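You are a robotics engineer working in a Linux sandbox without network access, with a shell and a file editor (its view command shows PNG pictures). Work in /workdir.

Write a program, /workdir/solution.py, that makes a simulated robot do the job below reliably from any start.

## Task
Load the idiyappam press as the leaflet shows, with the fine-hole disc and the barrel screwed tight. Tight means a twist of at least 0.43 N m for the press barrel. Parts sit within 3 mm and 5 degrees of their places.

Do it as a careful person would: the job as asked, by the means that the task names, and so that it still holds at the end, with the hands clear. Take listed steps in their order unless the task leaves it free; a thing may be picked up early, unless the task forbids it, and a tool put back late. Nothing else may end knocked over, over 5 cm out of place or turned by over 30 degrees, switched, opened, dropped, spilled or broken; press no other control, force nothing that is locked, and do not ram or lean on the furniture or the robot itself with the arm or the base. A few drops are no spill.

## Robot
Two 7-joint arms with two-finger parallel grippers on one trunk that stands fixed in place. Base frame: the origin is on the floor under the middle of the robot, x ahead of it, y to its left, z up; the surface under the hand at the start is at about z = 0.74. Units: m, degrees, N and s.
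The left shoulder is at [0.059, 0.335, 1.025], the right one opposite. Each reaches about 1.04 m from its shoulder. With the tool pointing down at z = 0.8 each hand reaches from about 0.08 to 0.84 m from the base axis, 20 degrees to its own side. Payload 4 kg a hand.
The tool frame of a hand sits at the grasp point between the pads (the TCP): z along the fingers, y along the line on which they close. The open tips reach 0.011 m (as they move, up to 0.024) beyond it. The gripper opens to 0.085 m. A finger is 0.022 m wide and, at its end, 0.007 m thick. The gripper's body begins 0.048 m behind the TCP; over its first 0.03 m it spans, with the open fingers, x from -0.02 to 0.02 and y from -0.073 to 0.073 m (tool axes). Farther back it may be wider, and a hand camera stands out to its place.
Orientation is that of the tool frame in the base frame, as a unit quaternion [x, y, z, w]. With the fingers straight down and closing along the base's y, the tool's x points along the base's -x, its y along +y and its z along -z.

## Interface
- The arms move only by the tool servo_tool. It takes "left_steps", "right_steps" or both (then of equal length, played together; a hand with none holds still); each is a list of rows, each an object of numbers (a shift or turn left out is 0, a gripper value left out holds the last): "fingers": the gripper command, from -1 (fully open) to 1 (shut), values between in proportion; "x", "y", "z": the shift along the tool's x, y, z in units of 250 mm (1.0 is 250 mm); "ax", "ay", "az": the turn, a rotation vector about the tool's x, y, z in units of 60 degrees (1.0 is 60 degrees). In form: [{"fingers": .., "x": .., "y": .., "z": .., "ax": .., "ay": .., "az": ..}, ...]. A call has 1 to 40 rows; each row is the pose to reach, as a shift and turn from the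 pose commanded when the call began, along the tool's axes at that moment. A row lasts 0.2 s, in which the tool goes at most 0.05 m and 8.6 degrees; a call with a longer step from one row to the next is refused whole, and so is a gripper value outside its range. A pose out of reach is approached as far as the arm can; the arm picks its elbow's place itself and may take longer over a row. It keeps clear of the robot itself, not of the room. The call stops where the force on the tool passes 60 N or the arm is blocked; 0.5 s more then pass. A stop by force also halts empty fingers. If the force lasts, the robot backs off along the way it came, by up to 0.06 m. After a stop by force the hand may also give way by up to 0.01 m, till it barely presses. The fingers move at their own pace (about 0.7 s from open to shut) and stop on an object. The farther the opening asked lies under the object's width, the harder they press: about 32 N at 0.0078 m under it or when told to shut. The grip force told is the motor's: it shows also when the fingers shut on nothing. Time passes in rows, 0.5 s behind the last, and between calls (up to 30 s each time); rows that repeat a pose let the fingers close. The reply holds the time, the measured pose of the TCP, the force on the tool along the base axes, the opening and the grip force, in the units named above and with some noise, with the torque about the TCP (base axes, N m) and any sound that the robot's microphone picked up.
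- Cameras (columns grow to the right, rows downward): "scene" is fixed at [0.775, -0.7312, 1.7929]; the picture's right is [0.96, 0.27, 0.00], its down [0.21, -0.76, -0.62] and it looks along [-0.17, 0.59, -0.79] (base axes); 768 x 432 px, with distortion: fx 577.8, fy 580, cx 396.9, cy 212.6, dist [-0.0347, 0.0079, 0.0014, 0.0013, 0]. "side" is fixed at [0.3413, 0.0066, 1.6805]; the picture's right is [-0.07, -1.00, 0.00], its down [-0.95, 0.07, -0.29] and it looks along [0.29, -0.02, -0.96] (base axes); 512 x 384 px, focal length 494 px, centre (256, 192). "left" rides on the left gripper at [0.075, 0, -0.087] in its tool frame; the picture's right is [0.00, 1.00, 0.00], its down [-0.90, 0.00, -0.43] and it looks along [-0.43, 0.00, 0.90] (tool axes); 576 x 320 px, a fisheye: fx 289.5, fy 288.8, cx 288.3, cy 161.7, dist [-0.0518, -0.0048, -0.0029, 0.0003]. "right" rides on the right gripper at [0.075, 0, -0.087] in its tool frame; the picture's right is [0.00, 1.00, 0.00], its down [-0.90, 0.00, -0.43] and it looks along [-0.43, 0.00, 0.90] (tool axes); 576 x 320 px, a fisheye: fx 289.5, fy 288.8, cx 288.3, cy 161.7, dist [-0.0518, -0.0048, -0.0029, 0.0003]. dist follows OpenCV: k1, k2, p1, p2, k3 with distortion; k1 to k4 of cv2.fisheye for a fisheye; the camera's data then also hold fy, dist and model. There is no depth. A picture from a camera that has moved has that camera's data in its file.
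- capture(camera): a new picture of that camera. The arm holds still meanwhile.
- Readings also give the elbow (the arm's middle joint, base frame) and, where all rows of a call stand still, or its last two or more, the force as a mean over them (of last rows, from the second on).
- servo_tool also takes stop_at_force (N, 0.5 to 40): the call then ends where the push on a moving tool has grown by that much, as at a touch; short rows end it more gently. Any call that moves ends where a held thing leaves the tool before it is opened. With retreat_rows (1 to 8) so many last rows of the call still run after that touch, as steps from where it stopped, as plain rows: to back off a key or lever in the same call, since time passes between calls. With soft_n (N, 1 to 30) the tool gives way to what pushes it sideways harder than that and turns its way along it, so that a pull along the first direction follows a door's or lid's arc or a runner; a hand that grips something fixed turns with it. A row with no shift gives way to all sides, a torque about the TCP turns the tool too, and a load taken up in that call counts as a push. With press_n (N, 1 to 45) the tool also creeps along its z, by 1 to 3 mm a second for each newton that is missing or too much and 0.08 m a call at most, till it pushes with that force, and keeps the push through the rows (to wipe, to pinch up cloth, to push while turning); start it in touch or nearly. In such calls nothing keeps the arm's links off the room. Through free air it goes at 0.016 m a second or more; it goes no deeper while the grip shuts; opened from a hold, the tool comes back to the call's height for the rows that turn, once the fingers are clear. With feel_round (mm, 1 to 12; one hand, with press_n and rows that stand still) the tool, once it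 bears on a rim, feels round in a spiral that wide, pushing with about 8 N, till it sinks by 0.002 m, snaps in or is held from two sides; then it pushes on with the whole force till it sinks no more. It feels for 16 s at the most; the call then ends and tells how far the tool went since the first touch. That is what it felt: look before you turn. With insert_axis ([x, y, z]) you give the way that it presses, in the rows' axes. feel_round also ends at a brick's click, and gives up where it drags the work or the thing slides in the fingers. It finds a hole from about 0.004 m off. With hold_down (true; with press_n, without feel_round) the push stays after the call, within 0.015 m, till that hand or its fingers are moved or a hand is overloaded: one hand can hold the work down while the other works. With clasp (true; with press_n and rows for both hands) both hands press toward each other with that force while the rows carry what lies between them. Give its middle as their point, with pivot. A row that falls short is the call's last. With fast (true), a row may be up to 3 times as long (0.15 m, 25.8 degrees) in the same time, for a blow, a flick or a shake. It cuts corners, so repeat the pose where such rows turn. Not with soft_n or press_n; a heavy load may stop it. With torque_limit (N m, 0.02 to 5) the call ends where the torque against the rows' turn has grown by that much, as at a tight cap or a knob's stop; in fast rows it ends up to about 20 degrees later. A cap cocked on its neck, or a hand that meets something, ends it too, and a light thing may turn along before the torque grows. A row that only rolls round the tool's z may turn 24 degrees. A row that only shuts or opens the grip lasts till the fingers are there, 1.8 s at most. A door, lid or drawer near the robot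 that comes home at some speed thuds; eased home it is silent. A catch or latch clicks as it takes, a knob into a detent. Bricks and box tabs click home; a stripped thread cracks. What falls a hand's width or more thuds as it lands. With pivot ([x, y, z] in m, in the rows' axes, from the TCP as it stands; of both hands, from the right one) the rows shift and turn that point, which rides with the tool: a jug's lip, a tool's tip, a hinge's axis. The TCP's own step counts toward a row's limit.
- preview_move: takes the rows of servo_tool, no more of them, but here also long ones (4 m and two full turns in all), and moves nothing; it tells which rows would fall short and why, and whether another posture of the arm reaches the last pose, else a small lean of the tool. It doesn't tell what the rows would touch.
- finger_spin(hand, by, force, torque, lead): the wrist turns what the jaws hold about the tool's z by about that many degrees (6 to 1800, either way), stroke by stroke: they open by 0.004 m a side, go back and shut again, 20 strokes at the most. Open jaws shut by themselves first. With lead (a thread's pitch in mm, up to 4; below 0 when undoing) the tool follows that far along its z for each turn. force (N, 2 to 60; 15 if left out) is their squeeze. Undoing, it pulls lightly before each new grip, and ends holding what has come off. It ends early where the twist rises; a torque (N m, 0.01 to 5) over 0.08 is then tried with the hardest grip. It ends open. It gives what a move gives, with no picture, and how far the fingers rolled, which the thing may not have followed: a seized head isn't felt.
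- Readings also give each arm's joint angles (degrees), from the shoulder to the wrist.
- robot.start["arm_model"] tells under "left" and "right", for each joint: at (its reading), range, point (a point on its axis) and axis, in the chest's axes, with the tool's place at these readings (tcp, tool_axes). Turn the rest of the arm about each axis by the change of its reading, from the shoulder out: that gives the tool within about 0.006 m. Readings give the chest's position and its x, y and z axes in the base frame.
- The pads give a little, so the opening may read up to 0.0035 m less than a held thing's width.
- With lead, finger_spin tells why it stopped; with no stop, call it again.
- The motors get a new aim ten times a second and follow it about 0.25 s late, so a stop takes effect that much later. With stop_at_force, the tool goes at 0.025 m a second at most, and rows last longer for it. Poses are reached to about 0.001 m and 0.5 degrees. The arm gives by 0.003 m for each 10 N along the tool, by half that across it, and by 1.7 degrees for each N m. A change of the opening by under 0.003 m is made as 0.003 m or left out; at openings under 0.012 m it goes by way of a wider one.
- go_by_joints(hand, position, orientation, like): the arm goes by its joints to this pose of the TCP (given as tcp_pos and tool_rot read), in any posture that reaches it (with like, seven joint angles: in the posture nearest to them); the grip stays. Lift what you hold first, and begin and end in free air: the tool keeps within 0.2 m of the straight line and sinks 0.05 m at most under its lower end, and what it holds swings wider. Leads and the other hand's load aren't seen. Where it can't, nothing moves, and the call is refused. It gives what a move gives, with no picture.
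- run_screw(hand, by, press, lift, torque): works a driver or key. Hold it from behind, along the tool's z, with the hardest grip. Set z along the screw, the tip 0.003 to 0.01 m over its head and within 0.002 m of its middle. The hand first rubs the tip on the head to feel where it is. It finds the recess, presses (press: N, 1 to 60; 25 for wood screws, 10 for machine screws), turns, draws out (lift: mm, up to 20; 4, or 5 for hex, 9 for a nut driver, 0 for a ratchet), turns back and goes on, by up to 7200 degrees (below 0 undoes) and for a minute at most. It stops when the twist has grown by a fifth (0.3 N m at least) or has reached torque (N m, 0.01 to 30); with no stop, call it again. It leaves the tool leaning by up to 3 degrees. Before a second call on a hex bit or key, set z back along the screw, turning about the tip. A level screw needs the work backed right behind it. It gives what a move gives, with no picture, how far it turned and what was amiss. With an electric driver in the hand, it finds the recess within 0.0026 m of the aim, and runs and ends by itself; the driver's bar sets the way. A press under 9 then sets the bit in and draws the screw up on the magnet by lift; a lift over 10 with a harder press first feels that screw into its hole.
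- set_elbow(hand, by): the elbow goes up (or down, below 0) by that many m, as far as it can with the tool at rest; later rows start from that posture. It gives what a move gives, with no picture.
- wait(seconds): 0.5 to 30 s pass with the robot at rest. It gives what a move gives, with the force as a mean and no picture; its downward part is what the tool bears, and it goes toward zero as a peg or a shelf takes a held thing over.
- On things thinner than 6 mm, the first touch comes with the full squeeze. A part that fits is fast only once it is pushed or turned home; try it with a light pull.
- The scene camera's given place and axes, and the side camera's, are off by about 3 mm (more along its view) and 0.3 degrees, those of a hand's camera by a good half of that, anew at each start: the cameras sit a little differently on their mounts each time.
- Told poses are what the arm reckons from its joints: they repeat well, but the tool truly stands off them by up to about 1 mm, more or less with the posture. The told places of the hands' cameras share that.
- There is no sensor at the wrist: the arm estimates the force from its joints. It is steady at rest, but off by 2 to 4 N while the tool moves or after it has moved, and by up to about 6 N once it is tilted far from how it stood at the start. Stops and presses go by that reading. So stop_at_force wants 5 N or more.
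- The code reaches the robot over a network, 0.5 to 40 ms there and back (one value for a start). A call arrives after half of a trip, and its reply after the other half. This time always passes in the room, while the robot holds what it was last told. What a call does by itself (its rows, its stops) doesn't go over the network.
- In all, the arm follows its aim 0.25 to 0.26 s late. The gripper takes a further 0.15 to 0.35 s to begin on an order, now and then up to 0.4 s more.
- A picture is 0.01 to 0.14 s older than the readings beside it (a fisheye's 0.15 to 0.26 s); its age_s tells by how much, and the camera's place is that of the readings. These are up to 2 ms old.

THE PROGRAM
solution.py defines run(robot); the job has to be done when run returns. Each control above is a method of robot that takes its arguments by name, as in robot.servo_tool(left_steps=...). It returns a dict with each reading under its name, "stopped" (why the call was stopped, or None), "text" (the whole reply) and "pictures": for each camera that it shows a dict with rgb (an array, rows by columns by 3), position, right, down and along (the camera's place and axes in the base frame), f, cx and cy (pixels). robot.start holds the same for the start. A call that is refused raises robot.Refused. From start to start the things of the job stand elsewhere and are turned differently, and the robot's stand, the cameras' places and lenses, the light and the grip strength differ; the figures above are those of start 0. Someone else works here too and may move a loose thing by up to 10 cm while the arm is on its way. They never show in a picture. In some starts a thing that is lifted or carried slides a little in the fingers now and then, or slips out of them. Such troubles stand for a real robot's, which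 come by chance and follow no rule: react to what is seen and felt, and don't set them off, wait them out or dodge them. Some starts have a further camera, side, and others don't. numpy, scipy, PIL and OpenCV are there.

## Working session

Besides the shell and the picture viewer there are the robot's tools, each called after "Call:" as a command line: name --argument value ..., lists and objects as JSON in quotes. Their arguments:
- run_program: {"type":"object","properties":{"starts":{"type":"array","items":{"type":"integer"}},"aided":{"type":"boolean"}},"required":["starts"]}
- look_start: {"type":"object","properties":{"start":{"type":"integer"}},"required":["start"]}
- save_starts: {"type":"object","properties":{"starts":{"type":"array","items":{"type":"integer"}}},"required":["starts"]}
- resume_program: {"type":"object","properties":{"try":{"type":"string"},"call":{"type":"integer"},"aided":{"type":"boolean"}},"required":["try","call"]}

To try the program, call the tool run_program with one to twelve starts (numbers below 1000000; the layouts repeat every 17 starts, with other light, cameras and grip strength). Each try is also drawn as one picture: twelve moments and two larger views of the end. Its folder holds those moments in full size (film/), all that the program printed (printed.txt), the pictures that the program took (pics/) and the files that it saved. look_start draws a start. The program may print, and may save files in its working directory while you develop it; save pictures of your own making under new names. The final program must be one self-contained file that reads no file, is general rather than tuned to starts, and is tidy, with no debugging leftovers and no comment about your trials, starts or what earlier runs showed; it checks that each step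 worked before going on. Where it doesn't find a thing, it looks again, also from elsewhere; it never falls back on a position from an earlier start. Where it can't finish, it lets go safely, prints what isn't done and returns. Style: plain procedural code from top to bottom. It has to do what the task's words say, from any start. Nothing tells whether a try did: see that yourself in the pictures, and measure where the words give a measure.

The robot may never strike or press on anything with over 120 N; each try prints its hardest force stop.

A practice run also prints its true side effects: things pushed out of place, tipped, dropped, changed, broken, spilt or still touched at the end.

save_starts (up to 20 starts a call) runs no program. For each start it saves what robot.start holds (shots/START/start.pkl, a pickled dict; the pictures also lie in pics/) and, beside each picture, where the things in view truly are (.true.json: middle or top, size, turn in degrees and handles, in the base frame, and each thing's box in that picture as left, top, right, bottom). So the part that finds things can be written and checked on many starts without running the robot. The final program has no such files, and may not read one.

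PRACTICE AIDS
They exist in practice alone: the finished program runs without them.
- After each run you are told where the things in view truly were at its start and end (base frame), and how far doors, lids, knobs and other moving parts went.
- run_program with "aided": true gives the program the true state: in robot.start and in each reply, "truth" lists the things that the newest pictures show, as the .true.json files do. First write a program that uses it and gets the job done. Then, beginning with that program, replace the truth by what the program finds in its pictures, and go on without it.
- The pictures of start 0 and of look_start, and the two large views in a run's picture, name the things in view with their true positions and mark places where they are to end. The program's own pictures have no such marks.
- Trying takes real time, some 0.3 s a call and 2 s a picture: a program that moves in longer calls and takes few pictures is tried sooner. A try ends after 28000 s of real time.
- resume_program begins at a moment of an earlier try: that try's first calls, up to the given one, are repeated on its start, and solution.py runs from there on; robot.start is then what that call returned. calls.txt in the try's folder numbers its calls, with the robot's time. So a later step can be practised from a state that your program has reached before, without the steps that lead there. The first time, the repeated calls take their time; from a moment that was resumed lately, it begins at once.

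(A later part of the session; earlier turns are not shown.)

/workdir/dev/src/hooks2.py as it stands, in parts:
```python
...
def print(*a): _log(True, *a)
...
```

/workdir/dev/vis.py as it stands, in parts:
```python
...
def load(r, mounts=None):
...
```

```bash
cd /workdir; for s in 0 1 2 3 4 6 7 16; do echo "== $s"; cut -c1-250 runs/038_start$s/printed.txt | head -8; done; cat dev/kin.py | head -60
```

```text
== 0
z0.797 j0 33.2 F 0 0 2 4 5 7 8 | 34.0:2.4 d36.8 t5 | 33.6:1.5 d41.2 t2 | 34.0:1.6 d39.7 t19
z0.787 j1 32.8 F 0 2 5 8 12 13 16 | 34.4:5.2 d34.6 t2 | 33.2:1.8 d36.3 t1 | 33.6:2.2 d36.5 t2
z0.787 j1 32.8 F -0 1 0 4 7 11 14 | 33.6:2.9 d33.4 t9 | 32.8:0.8 d36.2 t4 | 33.2:0.6 d37.3 t1
z0.781 j1 32.8 F 2 2 2 6 10 14 17 | 34.0:3.7 d30.4 t10 | 32.8:0.1 d33.0 t8 | 33.2:0.7 d33.5 t7
z0.787 j1 32.8 F 1 0 0 -0 1 4 8 | 33.2:1.2 d33.6 t2 | 32.8:0.5 d38.0 t1 | 32.8:0.5 d38.7 t1
END 169 s, 141 calls, 0 pictures
== 1
level 9 0.4 0.2 -0.5 0.9 2.1 1.7 1.4 2.3 3.6 3.4 4.0 4.2 5.2 6.1 6.9 7.0 8.0 8.3 8.8 9.2 9.1 0.8071 [ 0.561 -0.189  0.763]
END 30 s, 35 calls, 0 pictures
== 2
level 13 -0.7 -1.4 0.5 1.4 1.1 1.5 1.4 2.1 2.1 2.8 2.8 3.1 3.3 4.8 5.5 6.6 6.9 7.3 7.4 8.0 8.0 8.6 9.2 9.9 10.1 10.3 11.0 11.4 11.9 12.2 12.0 0.7995 [ 0.574 -0.211  0.76 ]
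END 40 s, 45 calls, 0 pictures
== 3
level 18 -0.4 0.4 -0.6 1.2 1.0 1.7 1.6 2.0 2.9 3.3 3.7 4.0 4.7 5.2 5.8 6.7 6.8 7.2 7.1 7.8 8.1 8.3 8.8 9.1 9.3 10.1 11.0 10.9 11.0 11.7 11.5 0.7999 [ 0.604 -0.259  0.76 ]
END 53 s, 45 calls, 0 pictures
== 4
level 25 0.5 0.8 1.1 2.6 1.2 2.0 2.6 1.9 2.2 2.3 2.8 3.9 4.1 5.3 5.9 6.1 7.5 7.8 8.0 8.6 8.9 9.5 10.0 9.9 10.5 11.4 11.1 11.6 12.3 12.2 12.100000000000001 0.8002 [ 0.603 -0.19   0.76 ]
END 40 s, 46 calls, 0 pictures
== 6
z0.797 j0 34.3 F -0 -0 2 2 2 3 3 | 34.7:1.6 d28.0 t0 | 34.7:1.0 d28.4 t0 | 34.7:1.4 d28.4 t0
z0.787 j7 34.7 F 2 3 3 4 4 4 4 | 35.3:1.5 d16.6 t0 | 35.3:1.4 d16.0 t0 | 35.3:0.8 d16.4 t0
z0.787 j0 34.0 F 1 4 2 3 2 2 2 | 34.3:1.4 d16.9 t0 | 34.3:1.2 d16.8 t0 | 34.3:1.8 d17.0 t0
z0.781 j0 34.3 F 1 3 2 2 2 2 1 | 34.7:1.5 d11.2 t0 | 34.7:1.2 d11.3 t0 | 34.7:2.0 d11.4 t0
z0.787 j7 34.7 F 1 2 2 2 3 3 2 | 35.3:1.8 d17.1 t0 | 35.3:1.1 d16.2 t0 | 35.3:1.3 d16.8 t0
END 201 s, 162 calls, 0 pictures
== 7
z0.797 j7 33.3 F 0 1 2 3 6 9 10 | 34.0:2.0 d39.7 t1 | 33.6:0.6 d43.1 t1 | 33.6:1.3 d40.7 t12
    76.9 R experiment [ 0.56  -0.19   0.799] [-30.   0.   0.] err [-2.6  1.4  2.3] [0.1 0.1 0.2] gap 0.0333 2.6 F [-1.4, -0.4, 1.9] Mz -0.01 E [ 0.37 -0.35  1.31] [ -3  49 -33  89  31  51 110]  STOP stopped in row 2 (right hand): the held thing left 
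z0.787 j0 32.5 F -0 2 4 7 13 16 20 | 34.8:7.2 d35.2 t1 | 33.3:2.4 d36.3 t2 | 33.3:2.4 d35.6 t11
z0.787 j7 31.5 F 1 1 0 3 7 12 16 | 32.9:2.7 d35.6 t1 | 32.5:2.4 d37.4 t1 | 32.9:2.8 d37.1 t1
z0.781 j7 31.5 F 1 1 2 4 10 15 18 | 32.9:3.9 d34.6 t1 | 31.9:0.9 d35.4 t1 | 31.9:0.9 d35.8 t1
z0.787 j7 31.5 F 1 1 1 0 3 6 11 | 32.5:1.4 d34.4 t2 | 31.5:0.0 d37.2 t1 | 31.5:0.8 d38.1 t1
END 241 s, 189 calls, 0 pictures
== 16
z0.797 j0 33.6 F -0 1 3 4 6 8 9 | 34.6:2.1 d36.8 t7 | 33.9:0.7 d40.1 t1 | 33.9:1.2 d40.7 t1
z0.787 j0 33.9 F 0 1 2 2 2 2 2 | 34.9:2.2 d19.7 t1 | 34.9:1.8 d19.5 t0 | 34.9:1.6 d19.5 t0
z0.787 j0 33.6 F 0 3 4 4 3 2 3 | 34.6:2.6 d20.0 t1 | 33.9:2.1 d19.7 t0 | 33.9:2.2 d19.2 t0
z0.781 j0 33.9 F 0 3 2 2 2 2 2 | 34.9:1.9 d13.5 t0 | 34.9:1.3 d12.9 t0 | 34.9:1.1 d13.3 t0
z0.787 j0 33.6 F 0 1 4 6 8 10 12 | 34.6:2.9 d31.8 t17 | 34.9:3.2 d32.6 t21 | 33.9:2.1 d32.8 t27
END 158 s, 133 calls, 0 pictures
import pickle, numpy as np
exec(open('/workdir/dev/src/motion.py').read())
from scipy.optimize import least_squares
np.set_printoptions(suppress=True, precision=3, linewidth=200)
S=pickle.load(open('/workdir/shots/0/start.pkl','rb'))
def fk(hand,q):
    m=S['arm_model'][hand]; R=np.eye(3); t=np.zeros(3); pts=[]
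    for i in range(7):
        p=np.array(m['point'][i]); pts.append(R@p+t+[0,0,1.025])
        r=Rotation.from_rotvec(np.array(m['axis'][i])*(q[i]-m['at'][i]),degrees=True).as_matrix()
        t=t+R@(p-r@p); R=R@r
    return R@m['tcp']+t+[0,0,1.025], R@np.array(m['tool_axes']).T, np.array(pts)
def solutions(hand,pose,n=150,seed=0):
    m=S['arm_model'][hand]; lo,hi=np.array(m['range']).T; rng=np.random.default_rng(seed); out=[]
    def res(q):
        p,R,_=fk(hand,q); return np.r_[(p-pose[:3])*100, Rotation.from_matrix(R@axes_of(pose).T).as_rotvec()*20]
    for _ in range(n):
        s=least_squares(res,rng.uniform(lo,hi),bounds=(lo,hi),max_nfev=60)
        if s.cost<1e-3: out.append((s.x,fk(hand,s.x)[2][3]))
    return out
if __name__=='__main__':
    way=heading(80)
    for pose in (pose_of((0.45,-0.01),0.762,-100,65*way), pose_of((0.43,-0.15),0.9,-100,45*way)):
        print(pose)
        for q,e in sorted(solutions('right',pose,120),key=lambda s:(s[0][5]>0,s[1][1])):
            if q[1]>0 and e[2]>0.95: print(q.round(),e)
```

```bash
cd /workdir; for s in 2 8 13; do echo == $s; grep -E "R (tighten|travel<tighten|fingers<tighten|travel<park<|travel<view<find<pick)" runs/035_start$s/full.txt | awk '$1>200' | sed -E 's/ +/ /g; s/gap.*Mz [-0-9.]+//' | cut -c1-230 | head -12; done; python - <<'E'
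import pickle
S=pickle.load(open('/workdir/shots/0/start.pkl','rb'))
print(S['arm_model']['right']['range'], S['arm_model']['left']['range'])
E
```

```text
== 2
 353.6 R travel<tighten<tighten<screw_barrel [ 0.42 -0.32 0.98] [-100. 0. 0.] err [ 0. 0.4 -0.9] [-0.4 -0. -0.2]  E [ 0.14 -0.27 1.43] [ 41 14 49 108 -12 63 92] 
 355.1 R travel<tighten<tighten<screw_barrel [ 0.44 -0.2 0.93] [-100. 0. 0.] err [-0.1 0.8 -1.3] [-0.3 -0. -0.2]  E [ 0.18 -0.2 1.41] [ 50 24 43 106 -18 58 80] 
 359.4 R tighten<tighten<screw_barrel [ 0.4388 -0.0906 0.8 ] [-100. 11.3 64. ] err [ 1.3 -0.1 -1.7] [ 0.1 -0.1 -0.3]  E [ 0.41 -0.12 1.13] [ 32 76 54 128 -106 117 175] 
 360.3 R tighten<tighten<screw_barrel [ 0.4388 -0.0906 0.8 ] [-100. 11.3 64. ] err [-0.3 0.6 0.9] [ 0. -0.1 -0.3]  E [ 0.41 -0.12 1.13] [ 32 75 54 128 -106 117 175] 
 361.5 R tighten<tighten<screw_barrel [ 0.4457 -0.0512 0.763 ] [-100. 11.3 64. ] err [ -4.9 -26.7 25.2] [0.1 0.2 0.2]  E [ 0.41 -0.12 1.13] [ 32 75 50 127 -108 114 176] ['right hand out of reach, approached as far as the arm can: 
 362.2 R tighten<tighten<screw_barrel [ 0.4457 -0.0512 0.763 ] [-100. 11.3 64. ] err [ -5. -26.6 25.2] [0.3 0.1 0.2]  E [ 0.41 -0.12 1.13] [ 32 75 50 127 -108 114 176] ['right hand out of reach, approached as far as the arm can: r
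 363.8 R tighten<tighten<screw_barrel [ 0.4457 -0.0512 0.763 ] [-100. 11.3 64. ] err [-0.5 -0.1 0.1] [-0.3 0.1 -0.3]  E [ 0.41 -0.12 1.14] [ 31 74 41 125 -113 106 175] 
 366.3 R tighten<tighten<screw_barrel [ 0.4535 -0.0069 0.762 ] [-100. 11.3 64. ] err [-0.3 0.4 -0.4] [-0.5 0.2 -0.2]  E [ 0.4 -0.13 1.17] [ 32 70 32 122 -117 95 174] {'stop_at_force': 10} 
 368.5 R fingers<tighten<tighten<screw_barrel [ 0.4535 -0.0069 0.762 ] [-100. 11.3 64. ] err [ 0.4 0. -0.1] [-0.5 0.4 -0.2]  E [ 0.4 -0.13 1.17] [ 32 70 32 122 -117 95 174] 
 393.8 R fingers<tighten<tighten<screw_barrel [ 0.4535 -0.0069 0.762 ] [-100. 11.3 64. ] err [-0.4 0.4 -0.1] [-0.4 0.4 -0.1]  E [ 0.4 -0.13 1.17] [ 32 70 32 122 -117 95 174] 
 395.5 R tighten<tighten<screw_barrel [ 0.4457 -0.0512 0.763 ] [-100. 11.3 64. ] err [-0. 0.2 0.5] [-0.3 0.3 -0.2]  E [ 0.41 -0.12 1.14] [ 31 74 41 125 -113 106 176] 
 396.9 R tighten<tighten<screw_barrel [ 0.4388 -0.0906 0.8 ] [-100. 11.3 64. ] err [-0.2 0.4 0.3] [-0.3 0.3 -0.2]  E [ 0.41 -0.12 1.13] [ 31 74 53 128 -106 116 176] 
== 8
 297.3 R travel<tighten<tighten<screw_barrel [ 0.42 -0.32 0.98] [-100. 0. 0.] err [-0.1 0.5 0.8] [-0.1 -0.1 0.1]  E [ 0.14 -0.27 1.43] [ 38 13 44 108 -10 63 91] 
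 298.8 R travel<tighten<tighten<screw_barrel [ 0.44 -0.2 0.93] [-100. 0. 0.] err [0.1 0.4 0.1] [ 0. -0.1 0.1]  E [ 0.18 -0.22 1.41] [ 46 22 37 106 -16 57 78] 
 303.1 R tighten<tighten<screw_barrel [ 0.4354 -0.0858 0.8 ] [-100. 11.3 64. ] err [ 0.5 0.6 -0.3] [-0. -0.1 0. ]  E [ 0.41 -0.12 1.13] [ 33 75 54 128 -107 118 175] 
 305.1 R tighten<tighten<screw_barrel [ 0.4423 -0.0464 0.763 ] [-100. 11.3 64. ] err [0.5 0.5 0.2] [-0.1 0.1 0.1]  E [ 0.41 -0.12 1.13] [ 32 75 41 125 -114 106 175] 
 305.8 R tighten<tighten<screw_barrel [ 0.4501 -0.0021 0.762 ] [-100. 11.3 64. ] err [ -7.3 -44. 1.4] [-0. -0.1 0. ]  E [ 0.41 -0.12 1.13] [ 32 75 41 125 -114 106 175] {'stop_at_force': 10} ['right hand out of reach, approached as
 306.5 R tighten<tighten<screw_barrel [ 0.4501 -0.0021 0.762 ] [-100. 11.3 64. ] err [ -7.3 -44. 1.4] [-0. -0.1 0. ]  E [ 0.41 -0.12 1.13] [ 32 75 41 125 -114 106 175] {'stop_at_force': 10} ['right hand out of reach, approached as
 307.2 R tighten<tighten<screw_barrel [ 0.4501 -0.0021 0.762 ] [-100. 11.3 64. ] err [ -7.3 -44. 1.3] [-0.2 0.2 -0. ]  E [ 0.41 -0.12 1.13] [ 32 75 41 125 -114 106 175] {'stop_at_force': 10} ['right hand out of reach, approached a
 312.2 R fingers<tighten<tighten<screw_barrel [ 0.4428 -0.0461 0.7633] [-100.2 11.5 64. ] err [0. 0. 0.] [0. 0. 0.]  E [ 0.41 -0.12 1.13] [ 32 75 41 125 -114 106 175] 
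 313.1 R tighten<tighten<screw_barrel [ 0.4423 -0.0464 0.763 ] [-100. 11.3 64. ] err [-0. -0.3 0.2] [-0.2 0.2 -0. ]  E [ 0.41 -0.12 1.13] [ 32 75 41 125 -114 107 175] 
 314.4 R tighten<tighten<screw_barrel [ 0.4354 -0.0858 0.8 ] [-100. 11.3 64. ] err [ 0.1 -0.7 -0.8] [-0.2 0.2 -0. ]  E [ 0.41 -0.12 1.12] [ 32 76 54 128 -107 118 175] 
 323.7 R tighten<tighten<screw_barrel [ 0.44 -0.2 0.93] [-100. 0. 0.] err [ 0.5 -0.3 0.2] [-0.2 0. 0.2]  E [ 0.19 -0.01 1.27] [ 70 54 98 107 -54 86 118] 
 325.3 R travel<park<screw_barrel [ 0.44 -0.2 0.93] [-30. 0. 0.] err [-0.3 0.3 0.8] [ 0.3 -0. -0.1]  E [ 0.17 -0.2 1.41] [ 52 24 46 106 -20 58 152] 
== 13
 327.7 R travel<tighten<tighten<screw_barrel [ 0.42 -0.32 0.98] [-100. 0. 0.] err [-0.3 1.1 0.8] [-0.1 0.2 -0.4]  E [ 0.14 -0.26 1.43] [ 43 14 51 108 -12 63 92] 
 329.2 R travel<tighten<tighten<screw_barrel [ 0.44 -0.2 0.93] [-100. 0. 0.] err [-0.8 0.8 0. ] [ 0.2 0.2 -0.4]  E [ 0.17 -0.2 1.41] [ 52 24 45 106 -19 58 81] 
 333.6 R tighten<tighten<screw_barrel [ 0.4321 -0.0889 0.8 ] [-100. 11.3 64. ] err [-0.6 -0.4 -0.4] [ 0.2 0.1 -0.2]  E [ 0.33 -0.65 1.06] [-48 86 -62 126 -22 -1 127] 
 335.5 R tighten<tighten<screw_barrel [ 0.439 -0.0495 0.763 ] [-100. 11.3 64. ] err [-0.1 -1. -1. ] [ 0.2 0.1 -0.2]  E [ 0.36 -0.62 1. ] [-42 94 -62 123 -19 -7 127] 
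 338.0 R tighten<tighten<screw_barrel [ 0.4468 -0.0052 0.762 ] [-100. 11.3 64. ] err [ 0.3 -0.5 -0.6] [ 0.1 0.2 -0.3]  E [ 0.4 -0.58 0.98] [-36 96 -64 121 -19 -12 125] {'stop_at_force': 10} 
 339.7 R fingers<tighten<tighten<screw_barrel [ 0.4468 -0.0052 0.762 ] [-100. 11.3 64. ] err [ 0.5 -0.7 -0.9] [ 0.2 0.3 -0.2]  E [ 0.4 -0.58 0.98] [-36 96 -64 121 -19 -12 125] 
 364.3 R fingers<tighten<tighten<screw_barrel [ 0.4468 -0.0052 0.762 ] [-100. 11.3 64. ] err [ 0.3 -0.5 -0.9] [ 0.2 0.3 -0.2]  E [ 0.4 -0.58 0.98] [-36 96 -64 121 -19 -12 125] 
 366.1 R tighten<tighten<screw_barrel [ 0.439 -0.0495 0.763 ] [-100. 11.3 64. ] err [-0.2 -0.7 -1. ] [ 0.2 0.3 -0.2]  E [ 0.36 -0.62 1. ] [-42 94 -61 123 -17 -7 125] 
 367.4 R tighten<tighten<screw_barrel [ 0.4321 -0.0889 0.8 ] [-100. 11.3 64. ] err [-0.2 -0.4 -0.4] [ 0.1 0.3 -0.2]  E [ 0.33 -0.65 1.06] [-48 86 -62 126 -18 -1 123] 
 378.6 R tighten<tighten<screw_barrel [ 0.44 -0.2 0.93] [-100. 0. 0.] err [-0.7 0.2 0. ] [ 0.2 0.5 -0.2]  E [ 0.2 -0.3 1.42] [ 12 20 -9 105 4 54 57] 
 380.2 R travel<park<screw_barrel [ 0.44 -0.2 0.93] [-30. 0. 0.] err [-0.2 0.5 0. ] [ 0.5 0.2 -0.2]  E [ 0.28 -0.43 1.37] [-23 36 -65 104 36 65 96] 
 383.9 R travel<park<screw_barrel [ 0.42 -0.32 0.98] [-30. 0. 0.] err [-1.1 1.1 0.5] [ 0.2 0.2 -0.2]  E [ 0.14 -0.36 1.44] [-15 12 -20 106 5 62 143] 
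[[-175.0, 175.0], [-126.0, 126.0], [-175.0, 175.0], [2.0, 145.0], [-175.0, 175.0], [-117.0, 117.0], [-175.0, 175.0]] [[-175.0, 175.0], [-126.0, 126.0], [-175.0, 175.0], [2.0, 145.0], [-175.0, 175.0], [-117.0, 117.0], [-175.0, 175.0]]
```

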